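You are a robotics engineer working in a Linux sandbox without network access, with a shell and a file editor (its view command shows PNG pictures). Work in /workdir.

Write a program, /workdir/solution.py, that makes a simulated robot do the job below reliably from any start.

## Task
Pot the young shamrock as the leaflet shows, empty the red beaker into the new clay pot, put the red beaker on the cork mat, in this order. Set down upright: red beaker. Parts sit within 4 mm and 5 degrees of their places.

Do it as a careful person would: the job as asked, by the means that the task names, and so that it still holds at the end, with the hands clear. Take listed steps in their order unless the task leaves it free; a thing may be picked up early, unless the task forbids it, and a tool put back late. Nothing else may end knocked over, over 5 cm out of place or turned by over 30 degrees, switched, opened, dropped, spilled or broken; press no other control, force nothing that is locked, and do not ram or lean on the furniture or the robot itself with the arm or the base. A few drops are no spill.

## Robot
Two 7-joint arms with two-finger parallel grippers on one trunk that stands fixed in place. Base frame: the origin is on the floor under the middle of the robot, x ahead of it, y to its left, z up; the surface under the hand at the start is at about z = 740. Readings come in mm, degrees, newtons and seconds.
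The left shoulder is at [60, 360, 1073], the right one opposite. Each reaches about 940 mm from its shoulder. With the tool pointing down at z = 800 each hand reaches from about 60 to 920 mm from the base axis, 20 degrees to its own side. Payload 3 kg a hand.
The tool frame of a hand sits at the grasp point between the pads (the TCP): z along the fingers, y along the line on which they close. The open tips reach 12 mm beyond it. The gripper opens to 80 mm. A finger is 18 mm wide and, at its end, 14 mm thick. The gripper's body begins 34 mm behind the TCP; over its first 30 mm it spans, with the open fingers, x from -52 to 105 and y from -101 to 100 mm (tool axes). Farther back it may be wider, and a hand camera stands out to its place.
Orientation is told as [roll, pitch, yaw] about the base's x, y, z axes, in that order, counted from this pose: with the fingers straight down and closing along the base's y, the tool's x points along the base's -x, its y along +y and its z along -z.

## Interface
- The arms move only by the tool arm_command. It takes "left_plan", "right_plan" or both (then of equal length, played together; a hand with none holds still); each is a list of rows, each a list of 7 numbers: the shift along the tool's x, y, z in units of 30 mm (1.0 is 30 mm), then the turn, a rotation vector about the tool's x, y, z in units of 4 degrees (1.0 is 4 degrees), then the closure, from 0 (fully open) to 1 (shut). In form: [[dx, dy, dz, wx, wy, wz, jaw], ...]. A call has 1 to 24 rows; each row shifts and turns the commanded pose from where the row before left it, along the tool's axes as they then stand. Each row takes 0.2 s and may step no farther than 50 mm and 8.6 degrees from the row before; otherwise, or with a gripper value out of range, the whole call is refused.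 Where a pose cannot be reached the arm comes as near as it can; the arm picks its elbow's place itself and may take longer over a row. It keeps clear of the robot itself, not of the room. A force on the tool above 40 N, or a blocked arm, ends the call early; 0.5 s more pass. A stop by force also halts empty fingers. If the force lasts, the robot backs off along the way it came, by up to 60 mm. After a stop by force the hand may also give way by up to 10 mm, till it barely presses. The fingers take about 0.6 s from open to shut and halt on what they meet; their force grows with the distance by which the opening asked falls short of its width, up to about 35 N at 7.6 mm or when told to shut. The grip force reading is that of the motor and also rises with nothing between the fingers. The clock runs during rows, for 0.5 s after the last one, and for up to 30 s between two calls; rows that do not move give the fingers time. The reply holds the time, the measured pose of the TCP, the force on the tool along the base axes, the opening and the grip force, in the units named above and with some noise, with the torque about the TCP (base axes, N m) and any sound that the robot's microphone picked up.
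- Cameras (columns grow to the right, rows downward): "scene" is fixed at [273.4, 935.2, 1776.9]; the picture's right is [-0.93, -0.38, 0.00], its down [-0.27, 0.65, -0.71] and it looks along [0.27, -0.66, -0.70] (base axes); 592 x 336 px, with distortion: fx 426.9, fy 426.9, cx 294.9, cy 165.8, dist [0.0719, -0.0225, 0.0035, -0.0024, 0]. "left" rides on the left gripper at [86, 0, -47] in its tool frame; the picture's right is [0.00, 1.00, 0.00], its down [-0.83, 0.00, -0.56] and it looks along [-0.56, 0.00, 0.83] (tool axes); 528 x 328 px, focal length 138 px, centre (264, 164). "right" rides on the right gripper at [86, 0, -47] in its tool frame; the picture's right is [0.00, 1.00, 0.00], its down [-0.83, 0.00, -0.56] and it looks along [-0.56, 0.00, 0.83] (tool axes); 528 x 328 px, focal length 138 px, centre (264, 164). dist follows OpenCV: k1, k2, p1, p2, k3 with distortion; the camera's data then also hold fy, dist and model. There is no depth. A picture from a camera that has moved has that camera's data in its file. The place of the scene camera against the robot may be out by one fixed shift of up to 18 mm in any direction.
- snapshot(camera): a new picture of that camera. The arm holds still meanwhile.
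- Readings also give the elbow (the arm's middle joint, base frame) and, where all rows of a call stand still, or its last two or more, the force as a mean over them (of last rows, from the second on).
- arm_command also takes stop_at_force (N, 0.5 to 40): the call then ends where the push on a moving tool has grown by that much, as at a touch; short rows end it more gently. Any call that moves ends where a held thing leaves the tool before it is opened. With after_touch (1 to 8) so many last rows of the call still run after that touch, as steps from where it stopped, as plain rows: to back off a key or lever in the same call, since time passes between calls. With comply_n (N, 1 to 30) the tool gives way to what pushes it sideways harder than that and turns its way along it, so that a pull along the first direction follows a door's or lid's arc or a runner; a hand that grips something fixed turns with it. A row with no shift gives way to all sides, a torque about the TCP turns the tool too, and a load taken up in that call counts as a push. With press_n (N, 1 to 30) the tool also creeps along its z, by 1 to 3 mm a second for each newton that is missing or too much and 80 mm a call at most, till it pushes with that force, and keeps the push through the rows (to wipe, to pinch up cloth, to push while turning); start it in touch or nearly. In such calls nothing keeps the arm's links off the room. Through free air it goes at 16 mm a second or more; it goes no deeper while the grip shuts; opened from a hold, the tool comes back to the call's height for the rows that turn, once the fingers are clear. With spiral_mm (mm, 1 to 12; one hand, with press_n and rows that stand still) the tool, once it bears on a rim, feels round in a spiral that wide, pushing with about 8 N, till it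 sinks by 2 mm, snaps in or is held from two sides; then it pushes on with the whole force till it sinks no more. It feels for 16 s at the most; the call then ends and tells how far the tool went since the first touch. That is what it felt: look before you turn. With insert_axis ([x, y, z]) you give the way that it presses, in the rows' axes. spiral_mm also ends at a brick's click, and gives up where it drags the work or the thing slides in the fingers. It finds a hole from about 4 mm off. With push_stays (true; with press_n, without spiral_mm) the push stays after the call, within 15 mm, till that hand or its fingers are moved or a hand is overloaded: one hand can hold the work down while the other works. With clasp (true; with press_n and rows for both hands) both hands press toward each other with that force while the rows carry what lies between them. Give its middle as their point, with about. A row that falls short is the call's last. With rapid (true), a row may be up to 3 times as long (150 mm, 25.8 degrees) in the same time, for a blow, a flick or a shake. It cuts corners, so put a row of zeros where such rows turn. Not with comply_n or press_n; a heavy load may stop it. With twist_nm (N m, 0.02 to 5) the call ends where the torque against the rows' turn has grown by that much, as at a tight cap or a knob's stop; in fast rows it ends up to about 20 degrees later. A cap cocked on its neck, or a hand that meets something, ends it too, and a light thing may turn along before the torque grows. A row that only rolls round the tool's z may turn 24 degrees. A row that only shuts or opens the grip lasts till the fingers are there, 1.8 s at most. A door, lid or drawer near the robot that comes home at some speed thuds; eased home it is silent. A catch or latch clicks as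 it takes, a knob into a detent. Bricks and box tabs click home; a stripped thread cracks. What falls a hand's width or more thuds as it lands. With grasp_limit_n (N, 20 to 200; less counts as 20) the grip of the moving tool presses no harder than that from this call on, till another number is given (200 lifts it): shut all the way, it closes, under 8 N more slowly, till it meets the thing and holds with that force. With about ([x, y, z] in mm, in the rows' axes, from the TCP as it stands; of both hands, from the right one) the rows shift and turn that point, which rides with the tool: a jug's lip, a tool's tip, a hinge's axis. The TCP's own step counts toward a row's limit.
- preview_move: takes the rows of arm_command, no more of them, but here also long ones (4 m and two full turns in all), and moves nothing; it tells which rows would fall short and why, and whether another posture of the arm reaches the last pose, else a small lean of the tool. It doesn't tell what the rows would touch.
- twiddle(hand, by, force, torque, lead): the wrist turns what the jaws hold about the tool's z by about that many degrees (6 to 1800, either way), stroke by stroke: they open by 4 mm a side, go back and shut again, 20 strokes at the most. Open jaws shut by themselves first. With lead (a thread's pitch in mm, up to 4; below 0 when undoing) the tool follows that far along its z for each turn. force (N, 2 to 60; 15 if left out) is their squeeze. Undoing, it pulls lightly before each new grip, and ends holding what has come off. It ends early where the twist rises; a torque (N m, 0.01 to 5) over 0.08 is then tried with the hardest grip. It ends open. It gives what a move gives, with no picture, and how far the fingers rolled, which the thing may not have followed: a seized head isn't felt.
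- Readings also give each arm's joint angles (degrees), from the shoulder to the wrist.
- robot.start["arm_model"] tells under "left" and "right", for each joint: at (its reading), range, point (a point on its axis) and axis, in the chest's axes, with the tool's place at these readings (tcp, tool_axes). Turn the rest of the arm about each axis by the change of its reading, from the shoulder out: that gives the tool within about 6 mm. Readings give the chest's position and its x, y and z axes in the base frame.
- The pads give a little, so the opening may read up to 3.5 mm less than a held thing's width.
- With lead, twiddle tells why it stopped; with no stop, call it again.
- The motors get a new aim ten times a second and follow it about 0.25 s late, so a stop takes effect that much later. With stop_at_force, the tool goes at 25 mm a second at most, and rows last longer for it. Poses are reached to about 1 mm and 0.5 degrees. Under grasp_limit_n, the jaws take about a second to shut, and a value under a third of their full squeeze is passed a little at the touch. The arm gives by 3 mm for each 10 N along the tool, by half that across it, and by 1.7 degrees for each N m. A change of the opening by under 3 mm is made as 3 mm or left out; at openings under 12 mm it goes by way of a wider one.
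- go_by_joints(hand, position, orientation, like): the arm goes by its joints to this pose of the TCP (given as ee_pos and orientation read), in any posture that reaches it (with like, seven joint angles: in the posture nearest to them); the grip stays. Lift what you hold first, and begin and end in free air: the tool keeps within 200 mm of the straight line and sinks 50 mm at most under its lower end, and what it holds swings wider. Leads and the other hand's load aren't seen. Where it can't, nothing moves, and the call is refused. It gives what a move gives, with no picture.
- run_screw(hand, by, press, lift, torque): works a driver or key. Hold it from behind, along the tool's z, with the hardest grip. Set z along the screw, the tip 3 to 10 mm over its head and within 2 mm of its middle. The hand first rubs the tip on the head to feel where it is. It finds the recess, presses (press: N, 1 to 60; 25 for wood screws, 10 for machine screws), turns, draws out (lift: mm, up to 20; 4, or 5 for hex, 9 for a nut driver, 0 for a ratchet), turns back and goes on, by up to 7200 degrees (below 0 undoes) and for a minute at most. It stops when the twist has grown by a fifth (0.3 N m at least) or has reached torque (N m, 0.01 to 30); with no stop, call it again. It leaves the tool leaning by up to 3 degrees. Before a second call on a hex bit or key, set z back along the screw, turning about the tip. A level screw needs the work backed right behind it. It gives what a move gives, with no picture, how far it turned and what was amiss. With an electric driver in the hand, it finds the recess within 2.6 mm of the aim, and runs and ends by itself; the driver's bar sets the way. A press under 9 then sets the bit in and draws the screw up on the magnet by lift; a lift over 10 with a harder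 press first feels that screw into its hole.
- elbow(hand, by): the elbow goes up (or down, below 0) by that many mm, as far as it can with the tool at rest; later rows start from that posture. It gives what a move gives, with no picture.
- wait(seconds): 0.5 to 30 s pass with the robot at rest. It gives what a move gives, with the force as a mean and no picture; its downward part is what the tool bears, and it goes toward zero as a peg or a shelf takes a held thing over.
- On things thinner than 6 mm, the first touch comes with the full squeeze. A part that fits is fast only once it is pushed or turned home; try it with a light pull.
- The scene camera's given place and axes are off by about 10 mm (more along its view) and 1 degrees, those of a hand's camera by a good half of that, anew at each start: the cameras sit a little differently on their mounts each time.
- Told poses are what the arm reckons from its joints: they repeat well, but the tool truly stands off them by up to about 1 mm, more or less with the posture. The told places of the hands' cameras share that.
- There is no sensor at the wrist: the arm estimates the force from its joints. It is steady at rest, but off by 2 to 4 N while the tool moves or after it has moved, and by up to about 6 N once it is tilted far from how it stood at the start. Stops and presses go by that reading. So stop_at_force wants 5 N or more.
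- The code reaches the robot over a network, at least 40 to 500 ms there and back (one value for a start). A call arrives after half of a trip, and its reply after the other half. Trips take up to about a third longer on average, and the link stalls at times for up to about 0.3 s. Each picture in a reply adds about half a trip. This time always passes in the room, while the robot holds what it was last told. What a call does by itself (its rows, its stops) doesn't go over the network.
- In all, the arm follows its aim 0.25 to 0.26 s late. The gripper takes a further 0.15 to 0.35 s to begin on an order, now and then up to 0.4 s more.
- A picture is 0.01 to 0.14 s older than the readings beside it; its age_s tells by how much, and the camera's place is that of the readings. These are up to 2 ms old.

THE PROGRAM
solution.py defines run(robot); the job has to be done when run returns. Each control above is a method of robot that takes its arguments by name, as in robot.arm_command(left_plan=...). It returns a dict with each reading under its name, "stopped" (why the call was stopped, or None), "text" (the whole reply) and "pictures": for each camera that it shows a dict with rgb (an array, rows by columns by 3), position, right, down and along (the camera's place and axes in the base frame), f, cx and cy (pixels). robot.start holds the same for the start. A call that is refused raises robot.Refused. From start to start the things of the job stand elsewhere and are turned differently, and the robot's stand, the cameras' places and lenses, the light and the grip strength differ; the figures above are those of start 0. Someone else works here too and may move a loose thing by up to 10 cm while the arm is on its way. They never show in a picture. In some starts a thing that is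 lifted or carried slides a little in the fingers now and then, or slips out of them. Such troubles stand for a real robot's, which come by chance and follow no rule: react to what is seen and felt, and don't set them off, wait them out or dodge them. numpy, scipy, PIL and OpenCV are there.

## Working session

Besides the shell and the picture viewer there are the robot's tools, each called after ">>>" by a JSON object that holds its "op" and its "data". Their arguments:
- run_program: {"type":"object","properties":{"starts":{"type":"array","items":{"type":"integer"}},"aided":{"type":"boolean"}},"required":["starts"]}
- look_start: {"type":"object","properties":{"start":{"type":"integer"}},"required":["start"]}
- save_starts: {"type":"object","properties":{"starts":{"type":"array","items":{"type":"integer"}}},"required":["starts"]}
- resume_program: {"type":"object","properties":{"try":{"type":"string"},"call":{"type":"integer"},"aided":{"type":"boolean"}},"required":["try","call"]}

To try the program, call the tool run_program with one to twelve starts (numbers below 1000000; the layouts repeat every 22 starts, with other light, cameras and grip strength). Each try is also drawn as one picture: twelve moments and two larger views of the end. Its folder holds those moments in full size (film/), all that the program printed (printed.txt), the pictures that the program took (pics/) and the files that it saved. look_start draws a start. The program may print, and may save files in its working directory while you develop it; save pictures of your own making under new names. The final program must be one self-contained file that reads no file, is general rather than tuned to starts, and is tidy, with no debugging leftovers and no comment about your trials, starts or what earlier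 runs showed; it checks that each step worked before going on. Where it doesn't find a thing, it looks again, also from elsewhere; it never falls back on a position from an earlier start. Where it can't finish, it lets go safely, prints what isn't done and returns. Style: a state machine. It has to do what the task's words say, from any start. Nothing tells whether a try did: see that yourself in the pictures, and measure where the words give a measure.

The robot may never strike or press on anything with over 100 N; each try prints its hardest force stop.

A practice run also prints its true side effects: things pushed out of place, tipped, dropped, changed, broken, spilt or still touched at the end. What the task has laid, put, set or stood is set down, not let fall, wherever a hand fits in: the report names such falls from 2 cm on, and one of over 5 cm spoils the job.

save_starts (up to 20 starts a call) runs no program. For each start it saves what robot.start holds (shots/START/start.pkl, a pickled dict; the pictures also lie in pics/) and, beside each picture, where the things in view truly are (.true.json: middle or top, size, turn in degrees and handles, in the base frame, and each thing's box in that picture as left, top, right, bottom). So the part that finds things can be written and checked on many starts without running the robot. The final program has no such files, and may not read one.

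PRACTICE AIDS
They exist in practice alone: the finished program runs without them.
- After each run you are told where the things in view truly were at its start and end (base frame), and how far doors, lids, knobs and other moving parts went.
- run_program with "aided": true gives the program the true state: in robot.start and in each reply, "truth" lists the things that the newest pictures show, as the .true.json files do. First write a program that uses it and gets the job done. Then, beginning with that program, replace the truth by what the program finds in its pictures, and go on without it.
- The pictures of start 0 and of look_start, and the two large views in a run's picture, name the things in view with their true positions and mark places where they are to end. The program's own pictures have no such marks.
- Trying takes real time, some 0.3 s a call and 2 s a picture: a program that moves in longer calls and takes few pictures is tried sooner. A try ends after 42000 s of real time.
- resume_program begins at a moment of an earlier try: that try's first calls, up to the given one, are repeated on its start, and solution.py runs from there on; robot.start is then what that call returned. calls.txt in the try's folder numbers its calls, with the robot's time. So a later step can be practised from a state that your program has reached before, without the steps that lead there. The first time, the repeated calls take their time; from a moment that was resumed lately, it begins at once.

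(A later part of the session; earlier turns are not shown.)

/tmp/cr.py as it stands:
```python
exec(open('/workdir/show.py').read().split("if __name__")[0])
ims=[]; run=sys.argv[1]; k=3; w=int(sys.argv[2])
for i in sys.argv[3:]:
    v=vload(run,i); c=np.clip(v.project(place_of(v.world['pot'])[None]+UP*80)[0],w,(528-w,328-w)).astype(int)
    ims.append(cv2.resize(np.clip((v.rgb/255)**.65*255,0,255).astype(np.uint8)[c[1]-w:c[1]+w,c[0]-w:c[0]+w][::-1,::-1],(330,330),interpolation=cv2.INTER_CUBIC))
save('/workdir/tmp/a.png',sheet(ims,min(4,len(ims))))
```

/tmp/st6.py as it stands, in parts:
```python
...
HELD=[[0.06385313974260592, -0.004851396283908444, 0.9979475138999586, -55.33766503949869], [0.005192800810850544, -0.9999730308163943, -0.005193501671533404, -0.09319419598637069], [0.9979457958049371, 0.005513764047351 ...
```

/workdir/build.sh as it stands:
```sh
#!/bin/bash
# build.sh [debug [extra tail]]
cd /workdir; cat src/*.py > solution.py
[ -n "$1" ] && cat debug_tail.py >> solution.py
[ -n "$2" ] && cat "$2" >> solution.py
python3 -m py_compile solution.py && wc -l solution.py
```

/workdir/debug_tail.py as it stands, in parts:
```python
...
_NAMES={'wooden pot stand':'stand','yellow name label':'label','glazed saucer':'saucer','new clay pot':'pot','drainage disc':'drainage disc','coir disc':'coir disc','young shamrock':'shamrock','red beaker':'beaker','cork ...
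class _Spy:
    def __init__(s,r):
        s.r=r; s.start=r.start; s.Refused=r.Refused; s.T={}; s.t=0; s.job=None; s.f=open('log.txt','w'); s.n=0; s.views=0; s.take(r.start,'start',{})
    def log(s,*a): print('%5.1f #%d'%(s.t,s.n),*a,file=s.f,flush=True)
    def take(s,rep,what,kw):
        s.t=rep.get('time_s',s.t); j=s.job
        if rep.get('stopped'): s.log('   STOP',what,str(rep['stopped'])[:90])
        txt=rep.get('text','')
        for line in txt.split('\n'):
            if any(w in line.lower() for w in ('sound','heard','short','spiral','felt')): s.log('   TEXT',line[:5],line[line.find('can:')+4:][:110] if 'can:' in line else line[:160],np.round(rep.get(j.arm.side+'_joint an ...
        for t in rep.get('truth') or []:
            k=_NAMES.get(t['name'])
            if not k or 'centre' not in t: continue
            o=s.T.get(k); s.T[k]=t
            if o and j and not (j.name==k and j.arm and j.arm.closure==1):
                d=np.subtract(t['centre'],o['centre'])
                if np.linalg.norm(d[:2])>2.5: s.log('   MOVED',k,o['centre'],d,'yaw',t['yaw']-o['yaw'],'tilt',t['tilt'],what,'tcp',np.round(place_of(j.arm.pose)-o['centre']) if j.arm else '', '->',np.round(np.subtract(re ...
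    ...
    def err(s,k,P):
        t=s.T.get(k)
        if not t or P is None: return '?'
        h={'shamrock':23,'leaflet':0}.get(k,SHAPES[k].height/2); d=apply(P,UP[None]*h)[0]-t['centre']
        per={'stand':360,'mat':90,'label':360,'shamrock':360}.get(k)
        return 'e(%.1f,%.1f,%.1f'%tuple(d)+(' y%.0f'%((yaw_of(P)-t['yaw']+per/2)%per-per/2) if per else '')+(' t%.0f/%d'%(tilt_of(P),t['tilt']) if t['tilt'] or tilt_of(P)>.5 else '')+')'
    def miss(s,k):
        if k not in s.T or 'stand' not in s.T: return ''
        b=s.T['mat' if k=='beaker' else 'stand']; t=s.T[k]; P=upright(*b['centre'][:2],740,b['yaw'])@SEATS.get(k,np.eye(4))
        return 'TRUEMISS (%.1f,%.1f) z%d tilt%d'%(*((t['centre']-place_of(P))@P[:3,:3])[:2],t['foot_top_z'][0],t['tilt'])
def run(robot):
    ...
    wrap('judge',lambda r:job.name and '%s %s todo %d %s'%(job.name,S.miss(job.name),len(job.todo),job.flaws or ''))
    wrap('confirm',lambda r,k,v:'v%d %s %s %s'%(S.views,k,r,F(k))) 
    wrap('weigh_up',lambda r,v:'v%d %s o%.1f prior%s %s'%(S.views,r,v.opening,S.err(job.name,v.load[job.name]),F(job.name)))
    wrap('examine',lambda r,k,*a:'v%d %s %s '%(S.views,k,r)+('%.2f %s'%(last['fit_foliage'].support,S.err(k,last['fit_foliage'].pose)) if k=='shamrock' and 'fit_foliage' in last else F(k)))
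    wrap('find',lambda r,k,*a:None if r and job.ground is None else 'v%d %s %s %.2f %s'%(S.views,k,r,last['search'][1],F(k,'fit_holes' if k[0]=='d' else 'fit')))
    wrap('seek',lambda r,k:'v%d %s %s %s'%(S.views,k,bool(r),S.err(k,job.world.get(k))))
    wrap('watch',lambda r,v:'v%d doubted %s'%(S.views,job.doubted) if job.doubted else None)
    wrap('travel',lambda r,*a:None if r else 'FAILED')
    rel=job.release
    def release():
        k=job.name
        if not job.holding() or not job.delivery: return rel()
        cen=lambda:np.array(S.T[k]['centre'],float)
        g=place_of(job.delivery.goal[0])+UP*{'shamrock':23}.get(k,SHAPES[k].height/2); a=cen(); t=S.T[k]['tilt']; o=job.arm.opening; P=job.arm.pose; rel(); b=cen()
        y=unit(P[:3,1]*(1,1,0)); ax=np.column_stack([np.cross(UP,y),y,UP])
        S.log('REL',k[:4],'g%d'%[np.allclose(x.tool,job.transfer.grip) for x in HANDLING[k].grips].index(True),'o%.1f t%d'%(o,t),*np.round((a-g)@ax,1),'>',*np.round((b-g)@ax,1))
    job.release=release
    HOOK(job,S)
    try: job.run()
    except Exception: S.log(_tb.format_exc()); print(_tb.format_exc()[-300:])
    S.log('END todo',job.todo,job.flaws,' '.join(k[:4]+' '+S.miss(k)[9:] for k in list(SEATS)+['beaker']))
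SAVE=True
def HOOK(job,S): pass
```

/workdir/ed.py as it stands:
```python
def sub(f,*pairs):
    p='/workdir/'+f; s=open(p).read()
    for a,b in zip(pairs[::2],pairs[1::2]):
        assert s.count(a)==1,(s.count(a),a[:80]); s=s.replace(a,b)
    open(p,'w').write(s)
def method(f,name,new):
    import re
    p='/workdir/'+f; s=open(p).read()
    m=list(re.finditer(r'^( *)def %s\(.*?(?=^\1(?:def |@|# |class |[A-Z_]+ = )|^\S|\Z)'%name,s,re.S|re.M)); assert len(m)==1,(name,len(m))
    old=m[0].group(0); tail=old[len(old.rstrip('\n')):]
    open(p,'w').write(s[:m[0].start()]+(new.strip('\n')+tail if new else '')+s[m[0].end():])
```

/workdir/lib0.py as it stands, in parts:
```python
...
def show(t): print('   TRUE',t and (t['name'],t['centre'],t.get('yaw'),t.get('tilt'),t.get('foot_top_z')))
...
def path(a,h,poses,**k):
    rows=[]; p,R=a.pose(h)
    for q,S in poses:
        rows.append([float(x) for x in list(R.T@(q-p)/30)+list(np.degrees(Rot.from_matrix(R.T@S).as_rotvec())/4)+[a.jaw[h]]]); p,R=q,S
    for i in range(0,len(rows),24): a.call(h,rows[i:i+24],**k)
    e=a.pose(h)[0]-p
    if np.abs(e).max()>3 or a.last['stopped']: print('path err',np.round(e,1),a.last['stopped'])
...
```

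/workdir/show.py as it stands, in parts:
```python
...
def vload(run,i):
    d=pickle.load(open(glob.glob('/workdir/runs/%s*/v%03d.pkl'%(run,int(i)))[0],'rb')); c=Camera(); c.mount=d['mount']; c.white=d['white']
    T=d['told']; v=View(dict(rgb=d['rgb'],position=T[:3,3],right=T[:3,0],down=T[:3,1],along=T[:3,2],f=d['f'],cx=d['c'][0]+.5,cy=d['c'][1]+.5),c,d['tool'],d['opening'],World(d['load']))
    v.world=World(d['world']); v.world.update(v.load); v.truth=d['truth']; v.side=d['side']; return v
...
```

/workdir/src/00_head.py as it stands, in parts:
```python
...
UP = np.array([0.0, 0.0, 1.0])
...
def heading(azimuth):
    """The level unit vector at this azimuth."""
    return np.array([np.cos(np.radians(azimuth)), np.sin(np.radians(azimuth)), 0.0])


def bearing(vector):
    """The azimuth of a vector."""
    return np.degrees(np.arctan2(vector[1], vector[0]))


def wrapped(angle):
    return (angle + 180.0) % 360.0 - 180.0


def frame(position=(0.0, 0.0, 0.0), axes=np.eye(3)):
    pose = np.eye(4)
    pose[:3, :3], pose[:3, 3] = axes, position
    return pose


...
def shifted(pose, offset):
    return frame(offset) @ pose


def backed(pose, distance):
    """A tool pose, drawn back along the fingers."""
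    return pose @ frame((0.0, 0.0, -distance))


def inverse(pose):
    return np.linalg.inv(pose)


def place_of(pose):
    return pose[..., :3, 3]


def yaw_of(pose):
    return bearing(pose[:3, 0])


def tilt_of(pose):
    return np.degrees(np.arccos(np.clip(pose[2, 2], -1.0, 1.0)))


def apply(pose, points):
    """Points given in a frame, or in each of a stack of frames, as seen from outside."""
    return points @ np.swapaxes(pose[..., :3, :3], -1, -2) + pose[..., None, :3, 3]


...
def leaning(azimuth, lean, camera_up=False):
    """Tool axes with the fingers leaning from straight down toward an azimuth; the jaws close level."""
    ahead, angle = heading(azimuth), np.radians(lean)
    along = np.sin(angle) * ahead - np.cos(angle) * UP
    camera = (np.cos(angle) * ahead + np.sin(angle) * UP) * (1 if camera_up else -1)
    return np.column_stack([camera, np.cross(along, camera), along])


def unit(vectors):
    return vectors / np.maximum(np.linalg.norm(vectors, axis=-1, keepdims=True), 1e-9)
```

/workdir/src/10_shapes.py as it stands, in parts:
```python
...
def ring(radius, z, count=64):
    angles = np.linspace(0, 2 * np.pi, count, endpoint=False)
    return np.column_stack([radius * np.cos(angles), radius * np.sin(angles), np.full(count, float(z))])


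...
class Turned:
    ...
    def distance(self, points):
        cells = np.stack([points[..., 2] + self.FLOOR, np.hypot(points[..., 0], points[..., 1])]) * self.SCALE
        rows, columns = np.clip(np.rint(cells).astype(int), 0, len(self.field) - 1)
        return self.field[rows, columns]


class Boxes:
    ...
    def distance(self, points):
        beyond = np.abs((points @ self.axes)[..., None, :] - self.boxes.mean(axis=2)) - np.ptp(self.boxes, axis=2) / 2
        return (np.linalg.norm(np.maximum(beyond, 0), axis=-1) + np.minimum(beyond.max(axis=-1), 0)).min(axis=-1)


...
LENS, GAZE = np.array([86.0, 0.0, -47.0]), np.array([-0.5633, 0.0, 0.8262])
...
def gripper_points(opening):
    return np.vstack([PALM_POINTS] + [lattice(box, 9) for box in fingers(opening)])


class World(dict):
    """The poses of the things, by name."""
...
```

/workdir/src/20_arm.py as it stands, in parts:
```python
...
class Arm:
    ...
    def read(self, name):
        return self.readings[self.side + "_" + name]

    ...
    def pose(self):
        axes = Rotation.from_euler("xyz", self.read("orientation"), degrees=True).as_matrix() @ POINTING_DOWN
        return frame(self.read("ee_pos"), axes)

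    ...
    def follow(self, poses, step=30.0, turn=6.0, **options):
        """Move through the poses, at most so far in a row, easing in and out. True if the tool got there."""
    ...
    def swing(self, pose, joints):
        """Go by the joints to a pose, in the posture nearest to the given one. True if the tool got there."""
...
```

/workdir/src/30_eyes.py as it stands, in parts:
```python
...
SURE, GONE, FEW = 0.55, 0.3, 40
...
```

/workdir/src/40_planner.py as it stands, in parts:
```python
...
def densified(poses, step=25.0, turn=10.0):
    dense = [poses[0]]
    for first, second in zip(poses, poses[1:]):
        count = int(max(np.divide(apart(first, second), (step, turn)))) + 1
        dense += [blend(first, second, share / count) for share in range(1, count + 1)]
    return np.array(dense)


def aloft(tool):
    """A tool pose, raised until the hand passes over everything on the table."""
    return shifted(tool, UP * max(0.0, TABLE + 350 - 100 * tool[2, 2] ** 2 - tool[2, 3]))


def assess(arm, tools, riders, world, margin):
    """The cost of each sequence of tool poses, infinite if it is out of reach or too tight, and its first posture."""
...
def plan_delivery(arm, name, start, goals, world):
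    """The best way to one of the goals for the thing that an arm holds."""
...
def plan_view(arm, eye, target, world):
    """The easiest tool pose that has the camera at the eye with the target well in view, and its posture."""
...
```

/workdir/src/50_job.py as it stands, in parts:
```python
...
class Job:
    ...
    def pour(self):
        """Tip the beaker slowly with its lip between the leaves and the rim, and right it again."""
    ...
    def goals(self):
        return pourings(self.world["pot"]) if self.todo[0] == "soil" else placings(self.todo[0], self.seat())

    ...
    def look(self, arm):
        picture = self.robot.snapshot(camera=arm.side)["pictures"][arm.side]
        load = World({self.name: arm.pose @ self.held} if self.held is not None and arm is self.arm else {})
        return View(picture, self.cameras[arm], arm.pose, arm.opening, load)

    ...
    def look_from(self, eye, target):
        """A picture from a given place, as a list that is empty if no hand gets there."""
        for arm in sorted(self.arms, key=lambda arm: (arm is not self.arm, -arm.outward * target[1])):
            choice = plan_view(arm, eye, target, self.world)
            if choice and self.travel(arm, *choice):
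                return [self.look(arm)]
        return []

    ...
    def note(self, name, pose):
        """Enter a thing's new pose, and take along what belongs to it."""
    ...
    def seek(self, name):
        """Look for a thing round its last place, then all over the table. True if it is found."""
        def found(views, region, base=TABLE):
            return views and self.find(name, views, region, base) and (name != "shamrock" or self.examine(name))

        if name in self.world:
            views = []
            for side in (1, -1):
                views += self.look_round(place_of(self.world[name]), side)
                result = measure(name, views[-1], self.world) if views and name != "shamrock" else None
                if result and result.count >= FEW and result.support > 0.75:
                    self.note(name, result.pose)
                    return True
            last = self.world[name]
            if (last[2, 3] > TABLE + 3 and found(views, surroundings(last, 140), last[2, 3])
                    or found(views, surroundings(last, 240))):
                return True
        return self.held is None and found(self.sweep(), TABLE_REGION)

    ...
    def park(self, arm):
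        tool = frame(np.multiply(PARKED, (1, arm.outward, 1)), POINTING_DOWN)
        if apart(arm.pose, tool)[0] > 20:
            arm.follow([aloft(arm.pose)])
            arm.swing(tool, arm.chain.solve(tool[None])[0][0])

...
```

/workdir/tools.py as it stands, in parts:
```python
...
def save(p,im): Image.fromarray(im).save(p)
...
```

View /workdir/tmp/a.png

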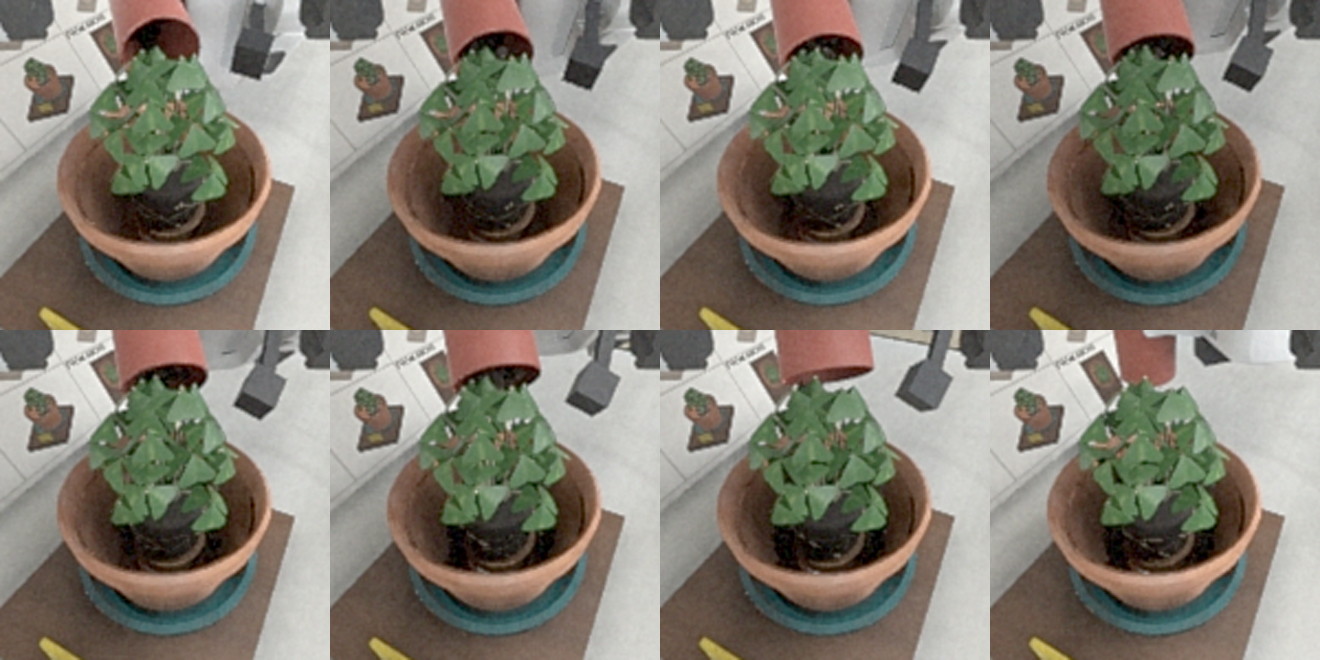

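```bash
cd /workdir; python3 - <<'E'
from ed import *
sub('debug_tail.py',"""            k=_NAMES.get(t['name'])
""","""            k=_NAMES.get(t['name'])
            if 'tuft' in t['name']: s.U[t['name'][:3]]=t
""","s.T={}; s.t=0","s.T={}; s.U={}; s.t=0")
E
cat > /tmp/x_pour.py <<'E'
def lip_of(P): R=apply(P,ring(29,140)); return R[R[:,2].argmin()]
def HOOK(job,S):
    job.name='beaker'; job.held=np.array(HELD); job.arm.closure=1.0; arm=job.arm; other=[a for a in job.arms if a is not arm][0]
    def go():
        start=arm.pose@job.held; job.delivery=plan_delivery(arm,'beaker',start,job.goals(),job.world); arm.follow(job.delivery.path@inverse(job.held))
        pot=place_of(job.world['pot']); lip=lip_of(job.delivery.goal[5]); az=bearing(lip-pot); ta=bearing(place_of(backed(job.delivery.goal[5]@inverse(job.held),100))-pot); S.log('lip az',az,'tool az',ta)
        sg=-np.sign(wrapped(ta-az))
        for a in az+sg*np.arange(70,180,10):
            eye=pot+heading(a)*135+UP*165; tg=pot+UP*90+heading(az)*55
            axes=[leaning(z,l) for z in range(0,360,15) for l in (-42,-28,-14,0,14)]
            tools=np.array([frame(eye-x@LENS,x) for x in axes if (x@GAZE)@unit(tg-eye)>.75]); c,j=assess(other,tools[:,None],gripper_points(80),job.world,12.)
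            if np.isfinite(c).any(): break
        S.log('view az',a); t=tools[c.argmin()]; other.swing(aloft(t),j[c.argmin()]); other.follow([t])
        tools=job.delivery.goal@inverse(job.held); arm.follow(tools[:4],step=15,turn=4); job.look(other); S.log(S.U.get('fif'))
        for t in densified(tools[4:],turn=SEG): arm.follow([t],step=5,turn=1); job.look(other); L=lip_of(arm.pose@job.held)-pot; S.log('tilt',tilt_of(arm.pose@job.held).round(),np.round([np.hypot(*L[:2]),L[2]]),S.T['shamrock']['centre'],[u.get('turned_to',u.get('joint')) for u in S.U.values()])
        arm.follow(tools[::-1],step=15,turn=5); job.look(other); job.todo=[]; job.park=lambda a:0
    job.survey=go
SEG=4.1
E
cat /tmp/st6.py /tmp/x_pour.py > /tmp/t.py; ./build.sh debug /tmp/t.py
```

```text
1626 solution.py
```

>>> {"op": "resume_program", "data": {"try": "044_start6", "call": 276, "aided": true}}

```text
start 6: the program ran to its end; ended at 489 s after 34 calls; force stops 0; side effects: spilled 4 ml or g; rp leaves5 is still touched; rp beaker is still touched; something was spilt; picture: runs/050_start6/film.png
truly, at the start (base frame, mm): wooden pot stand middle [777.0, -128.0, 750.0], turned 170.0 degrees; yellow name label middle [591.0, -256.0, 769.0], turned -67.0 degrees; glazed saucer middle [579.0, 125.0, 753.0], turned 49.0 degrees; new clay pot middle [823.0, 127.0, 783.0], turned -66.0 degrees; drainage disc middle [587.0, -81.0, 746.0], turned -30.0 degrees; coir disc middle [802.0, 365.0, 747.0], turned -135.0 degrees; young shamrock middle [851.0, -303.0, 763.0], turned -164.0 degrees; red beaker middle [774.0, -474.0, 810.0], turned 117.0 degrees; cork mat top [608.0, -420.0, 745.0], turned -1.0 degrees; cork mat middle [608.0, -420.0, 743.0], turned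 -1.0 degrees; little label block middle [591.0, -256.0, 750.0], turned -67.0 degrees
truly, at the end (base frame, mm): wooden pot stand middle [776.0, -129.0, 750.0], turned -177.0 degrees; yellow name label middle [771.0, -42.0, 769.0], turned -177.0 degrees; glazed saucer middle [778.0, -146.0, 759.0], turned 26.0 degrees; new clay pot middle [778.0, -145.0, 795.0], turned -76.0 degrees; coir disc middle [778.0, -146.0, 777.0], turned 108.0 degrees; young shamrock middle [783.0, -151.0, 807.0], turned -132.0 degrees; red beaker middle [852.0, -250.0, 928.0], turned 132.0 degrees; cork mat top [608.0, -420.0, 745.0], turned -1.0 degrees; fifth young leaf tuft middle [759.0, -148.0, 879.0], turned to -3.2 degrees (shut -45.0, open 60.0); fourth young leaf tuft middle [778.0, -125.0, 879.0], turned to 0.5 degrees (shut -45.0, open 60.0); first young leaf tuft middle [771.0, -177.0, 874.0], turned to -0.5 degrees (shut -45.0, open 60.0); second young leaf tuft middle [805.0, -170.0, 878.0], turned to 1.1 degrees (shut -45.0, open 60.0); third young leaf tuft middle [806.0, -138.0, 882.0], turned to 0.1 degrees (shut -45.0, open 60.0); leaflet middle [1062.0, -210.0, 873.0], turned -86.0 degrees; little label block middle [591.0, -257.0, 750.0], turned -67.0 degrees; cork mat middle [608.0, -420.0, 743.0], turned -1.0 degrees
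truly, parts that move: second young leaf tuft turns from -45 (shut) to 60 (open) degrees: -0.6 at the start, -10.3 to 1.4 on the way, 1.1 at the end; first young leaf tuft turns from -45 (shut) to 60 (open) degrees: -0.7 at the start, -0.7 to -0.5 on the way, -0.5 at the end; third young leaf tuft turns from -45 (shut) to 60 (open) degrees: -0 at the start, -0 to 0.1 on the way, 0.1 at the end; fifth young leaf tuft turns from -45 (shut) to 60 (open) degrees: -0.6 at the start, -3.4 to 1.2 on the way, -3.2 at the end; fourth young leaf tuft turns from -45 (shut) to 60 (open) degrees: -0 at the start, -0 to 0.7 on the way, 0.5 at the end
```

```bash
cd /workdir; cut -c7-330 runs/050_start6/log.txt; python3 /tmp/cr.py 050_start6 100 2 5 6 7 8 9 11 13
```

```text
#1 lip az -58.92519369950496 tool az -89.94352109674938
#1 view az 111.07480630049504
#3    MOVED shamrock [777.0, -145.0, 807.0] [  9. -12.   0.] yaw -1.0 tilt 0 arm_command tcp [  73. -108.  110.] -> [  73. -108.  110.]
#5 {'name': 'fifth young leaf tuft', 'centre': [759.0, -151.0, 878.0], 'moves': 'turns', 'axis': [-0.2, -0.98, 0.0], 'pivot': [779.0, -155.0, 832.0], 'now': 0.7, 'shut_open': [-45.0, 60.0]}
#7 tilt 100.0 [ 59. 104.] [785.0, -156.0, 807.0] [None, None, None, None, None]
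#9 tilt 104.0 [ 58. 103.] [784.0, -155.0, 807.0] [None, None, None, None, None]
#11 tilt 108.0 [ 59. 104.] [784.0, -155.0, 807.0] [None, None, None, None, None]
#13 tilt 112.0 [ 57. 104.] [784.0, -154.0, 807.0] [None, None, None, None, None]
#15 tilt 116.0 [ 58. 104.] [783.0, -154.0, 807.0] [None, None, None, None, None]
#17 tilt 120.0 [ 57. 108.] [784.0, -154.0, 807.0] [None, None, None, None, None]
#19 tilt 124.0 [ 58. 111.] [784.0, -154.0, 807.0] [None, None, None, None, None]
#21 tilt 128.0 [ 58. 115.] [784.0, -154.0, 807.0] [None, None, None, None, None]
#23 tilt 132.0 [ 58. 118.] [784.0, -154.0, 807.0] [None, None, None, None, None]
#25 tilt 136.0 [ 58. 122.] [784.0, -154.0, 807.0] [None, None, None, None, None]
#27 tilt 140.0 [ 59. 125.] [784.0, -154.0, 807.0] [None, None, None, None, None]
#29 tilt 143.0 [ 60. 129.] [784.0, -154.0, 807.0] [None, None, None, None, None]
#31 tilt 146.0 [ 60. 130.] [784.0, -154.0, 807.0] [None, None, None, None, None]
#32    MOVED shamrock [784.0, -154.0, 807.0] [-1.  3.  0.] yaw 5.0 tilt 0 arm_command tcp [ 40. -60. 160.] -> [  91. -110.   91.]
#34 END todo [] [] sauc (-1.1,1.1) z746 tilt0 pot (-1.2,0.1) z752 tilt0 drai (0.9,1.0) z759 tilt0 coir (-1.1,1.1) z771 tilt0 sham (-5.8,6.3) z784 tilt0 labe (0.4,0.4) z747 tilt0 beak (241.0,174.2) z856 tilt3
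```

View /workdir/tmp/a.png

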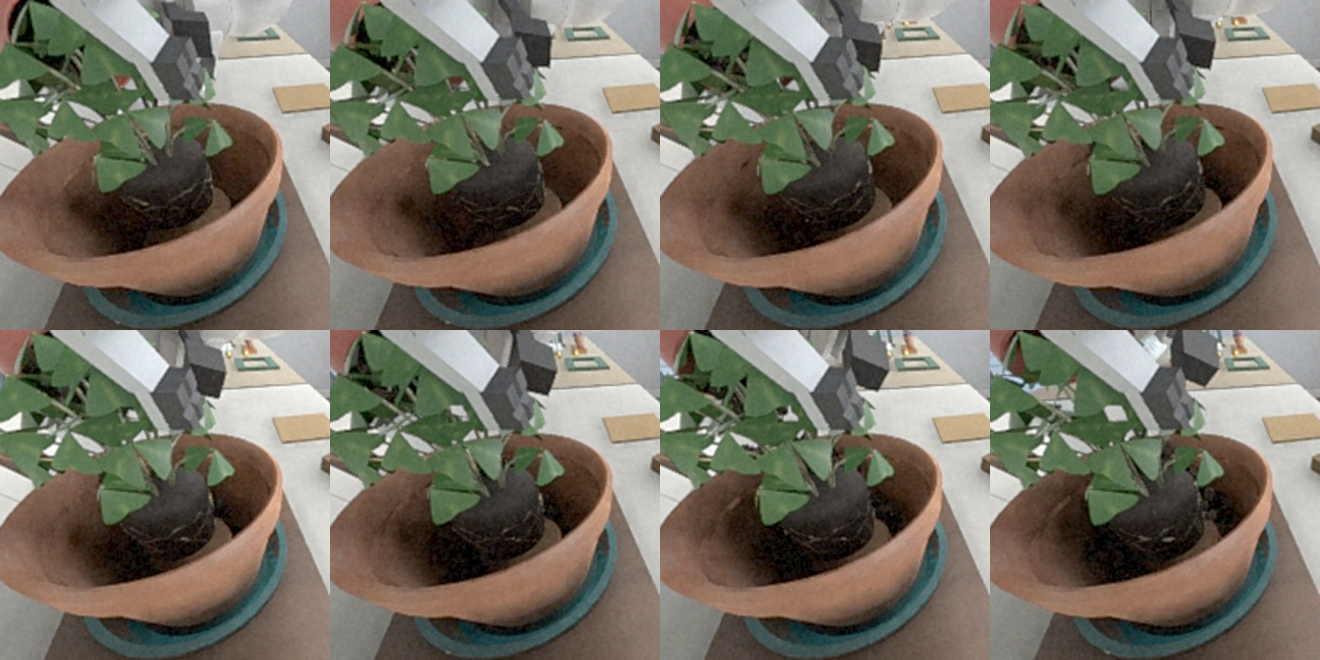

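```bash
cd /workdir; cat > /tmp/q.py <<'E'
exec(open('/workdir/show.py').read().split("if __name__")[0])
v=vload('050_start6',2); W=v.world; P=apply(v.tool,gripper_points(80)); pot=place_of(W['pot'])
print(np.round(place_of(v.tool)-pot),np.round(v.eye-pot),np.round(v.tool[:3,:3].T,2),v.opening)
for k in W:
    d=World({k:W[k]}).distance(P,table=False); i=d.argmin()
    if d[i]<30: print(k,d[i],np.round(gripper_points(80)[i]),np.round(P[i]-pot))
print(W['shamrock'].round(1))
E
python3 /tmp/q.py
```

```text
[-73.  35. 140.] [-51. 125. 166.] [[ 0.25  0.94 -0.24]
 [ 0.97 -0.26 -0.01]
 [-0.07 -0.23 -0.97]] 79.9
shamrock -10.816654205322266 [-9. 54. 12.] [-24.   9. 130.]
[[-7.000e-01  7.000e-01  0.000e+00  7.773e+02]
 [-7.000e-01 -7.000e-01  0.000e+00 -1.434e+02]
 [ 0.000e+00  0.000e+00  1.000e+00  7.840e+02]
 [ 0.000e+00  0.000e+00  0.000e+00  1.000e+00]]
```

```bash
cd /workdir; cat > /tmp/x_pour.py <<'E'
def lip_of(P): R=apply(P,ring(29,140)); return R[R[:,2].argmin()]
def HOOK(job,S):
    job.name='beaker'; job.held=np.array(HELD); job.arm.closure=1.0; arm=job.arm; other=[a for a in job.arms if a is not arm][0]
    def go():
        start=arm.pose@job.held; job.delivery=plan_delivery(arm,'beaker',start,job.goals(),job.world); arm.follow(job.delivery.path@inverse(job.held))
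        pot=place_of(job.world['pot']); lip=lip_of(job.delivery.goal[5]); az=bearing(lip-pot); ta=bearing(place_of(backed(job.delivery.goal[5]@inverse(job.held),100))-pot); S.log('lip az %.0f tool az %.0f plant-rel %.0f'%(az,ta,(az-yaw_of(job.world['shamrock']))%360))
        job.look(arm); cmd=arm.command
        def c2(rows,**k):
            cmd(rows,**k); L=lip_of(arm.pose@job.held)-pot; S.log('tilt',tilt_of(arm.pose@job.held).round(),np.round([np.hypot(*L[:2]),L[2]]),S.T['shamrock']['centre'],[u['now'] for u in S.U.values()],S.err('beaker',arm.pose@job.held))
        arm.command=c2; job.pour(); arm.command=cmd
        arm.follow([shifted(arm.pose,UP*150)]); arm.follow([shifted(arm.pose,unit((arm.chain.shoulder*(1,1.6,1)-place_of(arm.pose))*(1,1,0))*200)])
        S.snapshot(camera='scene'); job.park=lambda a:0
        for d in (0,1,2):
            ch=plan_view(other,pot+[UP*330+(-40,40,0),(-130,-90,260),(60,130,260)][d],pot,job.world)
            if ch: other.swing(*ch); job.look(other)
        job.todo=[]
    job.survey=go
E
cat /tmp/st6.py /tmp/x_pour.py > /tmp/t.py; ./build.sh debug /tmp/t.py
```

```text
1625 solution.py
```

>>> {"op": "resume_program", "data": {"try": "044_start6", "call": 276, "aided": true}}

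```text
start 6: the program ran to its end; ended at 494 s after 19 calls; force stops 0; side effects: rp beaker is still touched; picture: runs/051_start6/film.png
truly, at the start (base frame, mm): wooden pot stand middle [777.0, -128.0, 750.0], turned 170.0 degrees; yellow name label middle [591.0, -256.0, 769.0], turned -67.0 degrees; glazed saucer middle [579.0, 125.0, 753.0], turned 49.0 degrees; new clay pot middle [823.0, 127.0, 783.0], turned -66.0 degrees; drainage disc middle [587.0, -81.0, 746.0], turned -30.0 degrees; coir disc middle [802.0, 365.0, 747.0], turned -135.0 degrees; young shamrock middle [851.0, -303.0, 763.0], turned -164.0 degrees; red beaker middle [774.0, -474.0, 810.0], turned 117.0 degrees; cork mat top [608.0, -420.0, 745.0], turned -1.0 degrees; cork mat middle [608.0, -420.0, 743.0], turned -1.0 degrees; little label block middle [591.0, -256.0, 750.0], turned -67.0 degrees
truly, at the end (base frame, mm): wooden pot stand middle [776.0, -129.0, 750.0], turned -177.0 degrees; yellow name label middle [771.0, -42.0, 769.0], turned -177.0 degrees; glazed saucer middle [778.0, -146.0, 759.0], turned 26.0 degrees; new clay pot middle [778.0, -145.0, 795.0], turned -76.0 degrees; drainage disc middle [776.0, -146.0, 765.0], turned -53.0 degrees; coir disc middle [777.0, -146.0, 777.0], turned 108.0 degrees; young shamrock middle [777.0, -145.0, 807.0], turned -136.0 degrees; red beaker middle [667.0, -325.0, 1082.0], turned 130.0 degrees; fourth young leaf tuft middle [773.0, -118.0, 879.0], turned to -0.0 degrees (shut -45.0, open 60.0); third young leaf tuft middle [800.0, -133.0, 882.0], turned to -0.0 degrees (shut -45.0, open 60.0); fifth young leaf tuft middle [751.0, -139.0, 878.0], turned to -0.6 degrees (shut -45.0, open 60.0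); second young leaf tuft middle [797.0, -165.0, 878.0], turned to 0.7 degrees (shut -45.0, open 60.0); first young leaf tuft middle [763.0, -170.0, 874.0], turned to -0.6 degrees (shut -45.0, open 60.0); little label block middle [591.0, -257.0, 750.0], turned -67.0 degrees; cork mat middle [608.0, -420.0, 743.0], turned -1.0 degrees; leaflet middle [1062.0, -210.0, 873.0], turned -86.0 degrees
truly, parts that move: second young leaf tuft turns from -45 (shut) to 60 (open) degrees: -0.6 at the start, -0.7 to 0.7 on the way, 0.7 at the end; first young leaf tuft turns from -45 (shut) to 60 (open) degrees: -0.7 at the start, -0.7 to -0.6 on the way, -0.6 at the end; third young leaf tuft turns from -45 (shut) to 60 (open) degrees: -0 at the start, -0 to -0 on the way, -0 at the end; fifth young leaf tuft turns from -45 (shut) to 60 (open) degrees: -0.6 at the start, -0.6 to -0.6 on the way, -0.6 at the end; fourth young leaf tuft turns from -45 (shut) to 60 (open) degrees: -0 at the start, -0 to -0 on the way, -0 at the end
```

```bash
cd /workdir; cut -c7-130 runs/051_start6/log.txt; ls runs/051_start6/v*; sed -i 's/(330,330)/(500,500)/' /tmp/cr.py; python3 /tmp/cr.py 051_start6 120 3 4
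```

```text
#1 lip az -59 tool az -90 plant-rel 76
#3 tilt 85.0 [ 63. 115.] [777.0, -145.0, 807.0] [-0.6, -0.7, -0.0, -0.6, -0.0] e(-2.0,1.3,1.1 t85/85)
#4 tilt 106.0 [ 57. 104.] [777.0, -145.0, 807.0] [-0.6, -0.7, -0.0, -0.6, -0.0] e(-2.3,1.2,0.1 t106/105)
#5 tilt 125.0 [ 58. 113.] [777.0, -145.0, 807.0] [-0.7, -0.7, -0.0, -0.6, -0.0] e(-1.9,1.5,-1.1 t125/125)
#6 tilt 146.0 [ 60. 129.] [777.0, -145.0, 807.0] [0.7, -0.7, -0.0, -0.6, -0.0] e(-2.1,0.8,-0.8 t146/146)
#8 tilt 73.0 [ 66. 142.] [777.0, -145.0, 807.0] [0.7, -0.7, -0.0, -0.6, -0.0] e(-2.1,1.8,1.6 t73/73)
#9 tilt 0.0 [143. 250.] [777.0, -145.0, 807.0] [0.7, -0.7, -0.0, -0.6, -0.0] e(-1.4,-0.9,-0.1 t0/3)
#10 weigh_up v2 True o53.4 priore(-1.4,-0.9,-0.1 t0/3) s0.95/96 e(0.0,0.6,-0.1 t4/3) 
#19 END todo [] [] sauc (-1.1,1.1) z746 tilt0 pot (-1.2,0.1) z752 tilt0 drai (0.9,1.0) z759 tilt0 coir (-0.1,1.0) z771 tilt0
runs/051_start6/v001.pkl
runs/051_start6/v002.pkl
runs/051_start6/v003.pkl
runs/051_start6/v004.pkl
runs/051_start6/v005.pkl
```

View /workdir/tmp/a.png

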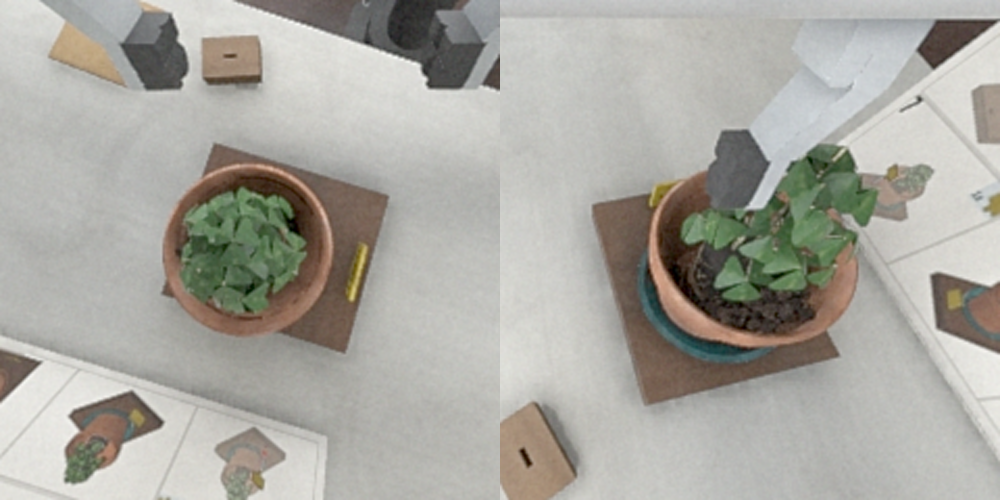

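```bash
cd /workdir; python3 - <<'E'
exec(open('/workdir/show.py').read().split("if __name__")[0])
from PIL import Image
v=vload('044_start6',93); a=np.clip((v.rgb/255)**.6*255,0,255).astype(np.uint8)[::-1,::-1][150:328,0:260]
b=np.array(Image.open('runs/044_start6/film/11_505s.png').convert('RGB')); print(b.shape)
h,w=b.shape[:2]; b=b[int(h*.2):int(h*.95),int(w*.3):int(w*.85)]
save('tmp/a.png',np.hstack([cv2.resize(a,(780,534),interpolation=cv2.INTER_CUBIC),cv2.resize(b,(690,534),interpolation=cv2.INTER_CUBIC)]))
E
```

```text
(400, 640, 3)
```

View /workdir/tmp/a.png

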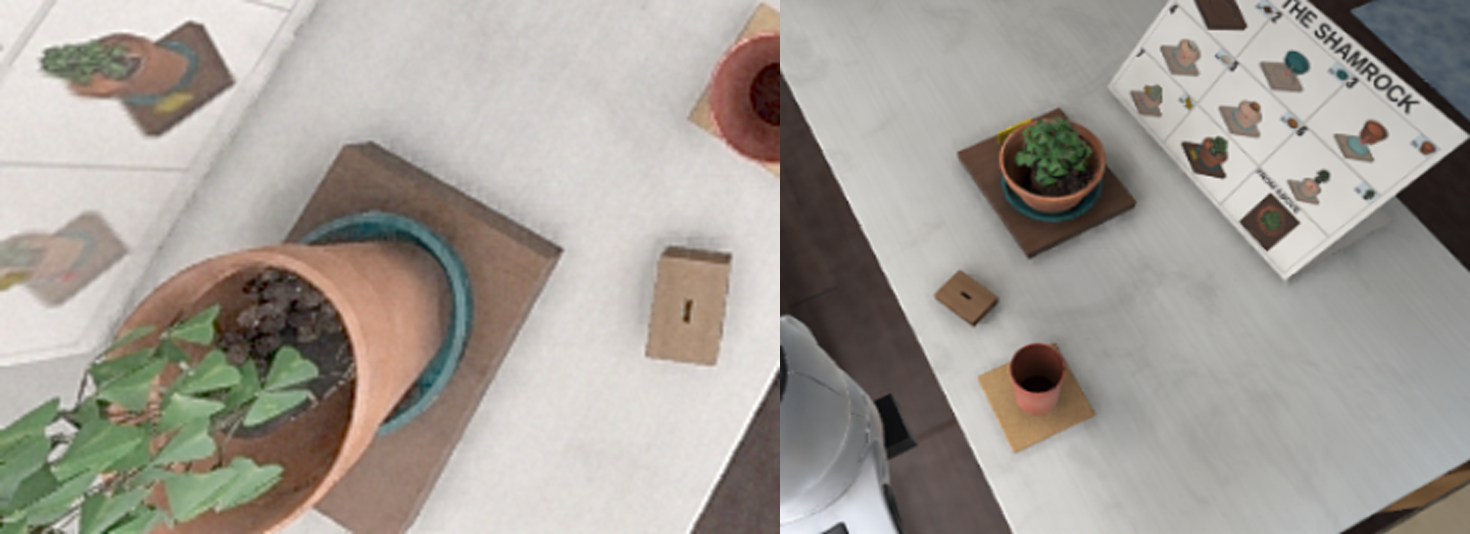

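```bash
cd /workdir; python3 - <<'E'
from ed import *
sub('src/50_job.py','''                if result and result.count >= FEW and result.support > 0.75:
                    self.note(name, result.pose)
                    return True
''','''                if result and result.count >= FEW and result.support > 0.75:
                    # A glance past a load is too coarse for small corrections.
                    if self.held is None or np.linalg.norm(place_of(result.pose - self.world[name])) > 5:
                        self.note(name, result.pose)
                    return True
''')
sub('debug_tail.py','''    S.log('END todo\'''','''    if not job.todo and AFTER:
        pot=place_of(job.world['pot'])
        for d in ((0,0,290),(-110,-90,250),(-110,90,250)): job.look_from(pot+d,pot+UP*40)
        job.park(job.arm)
    S.log('END todo\'''','SAVE=True','SAVE=AFTER=True')
sub('debug_tail.py',"""    rel=job.release
""","""    pour=job.pour
    def poured():
        R=apply(job.delivery.goal[5],ring(29,140)); az=bearing(R[R[:,2].argmin()]-place_of(job.world['pot'])); S.log('POUR az %.0f plant-rel %.0f'%(az,(az-S.T['shamrock']['yaw'])%360),S.err('pot',job.world['pot']),S.err('beaker',job.arm.pose@job.held),S.miss('shamrock')); return pour()
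    job.pour=poured
    rel=job.release
""")
E
./build.sh debug
```

```text
1600 solution.py
```

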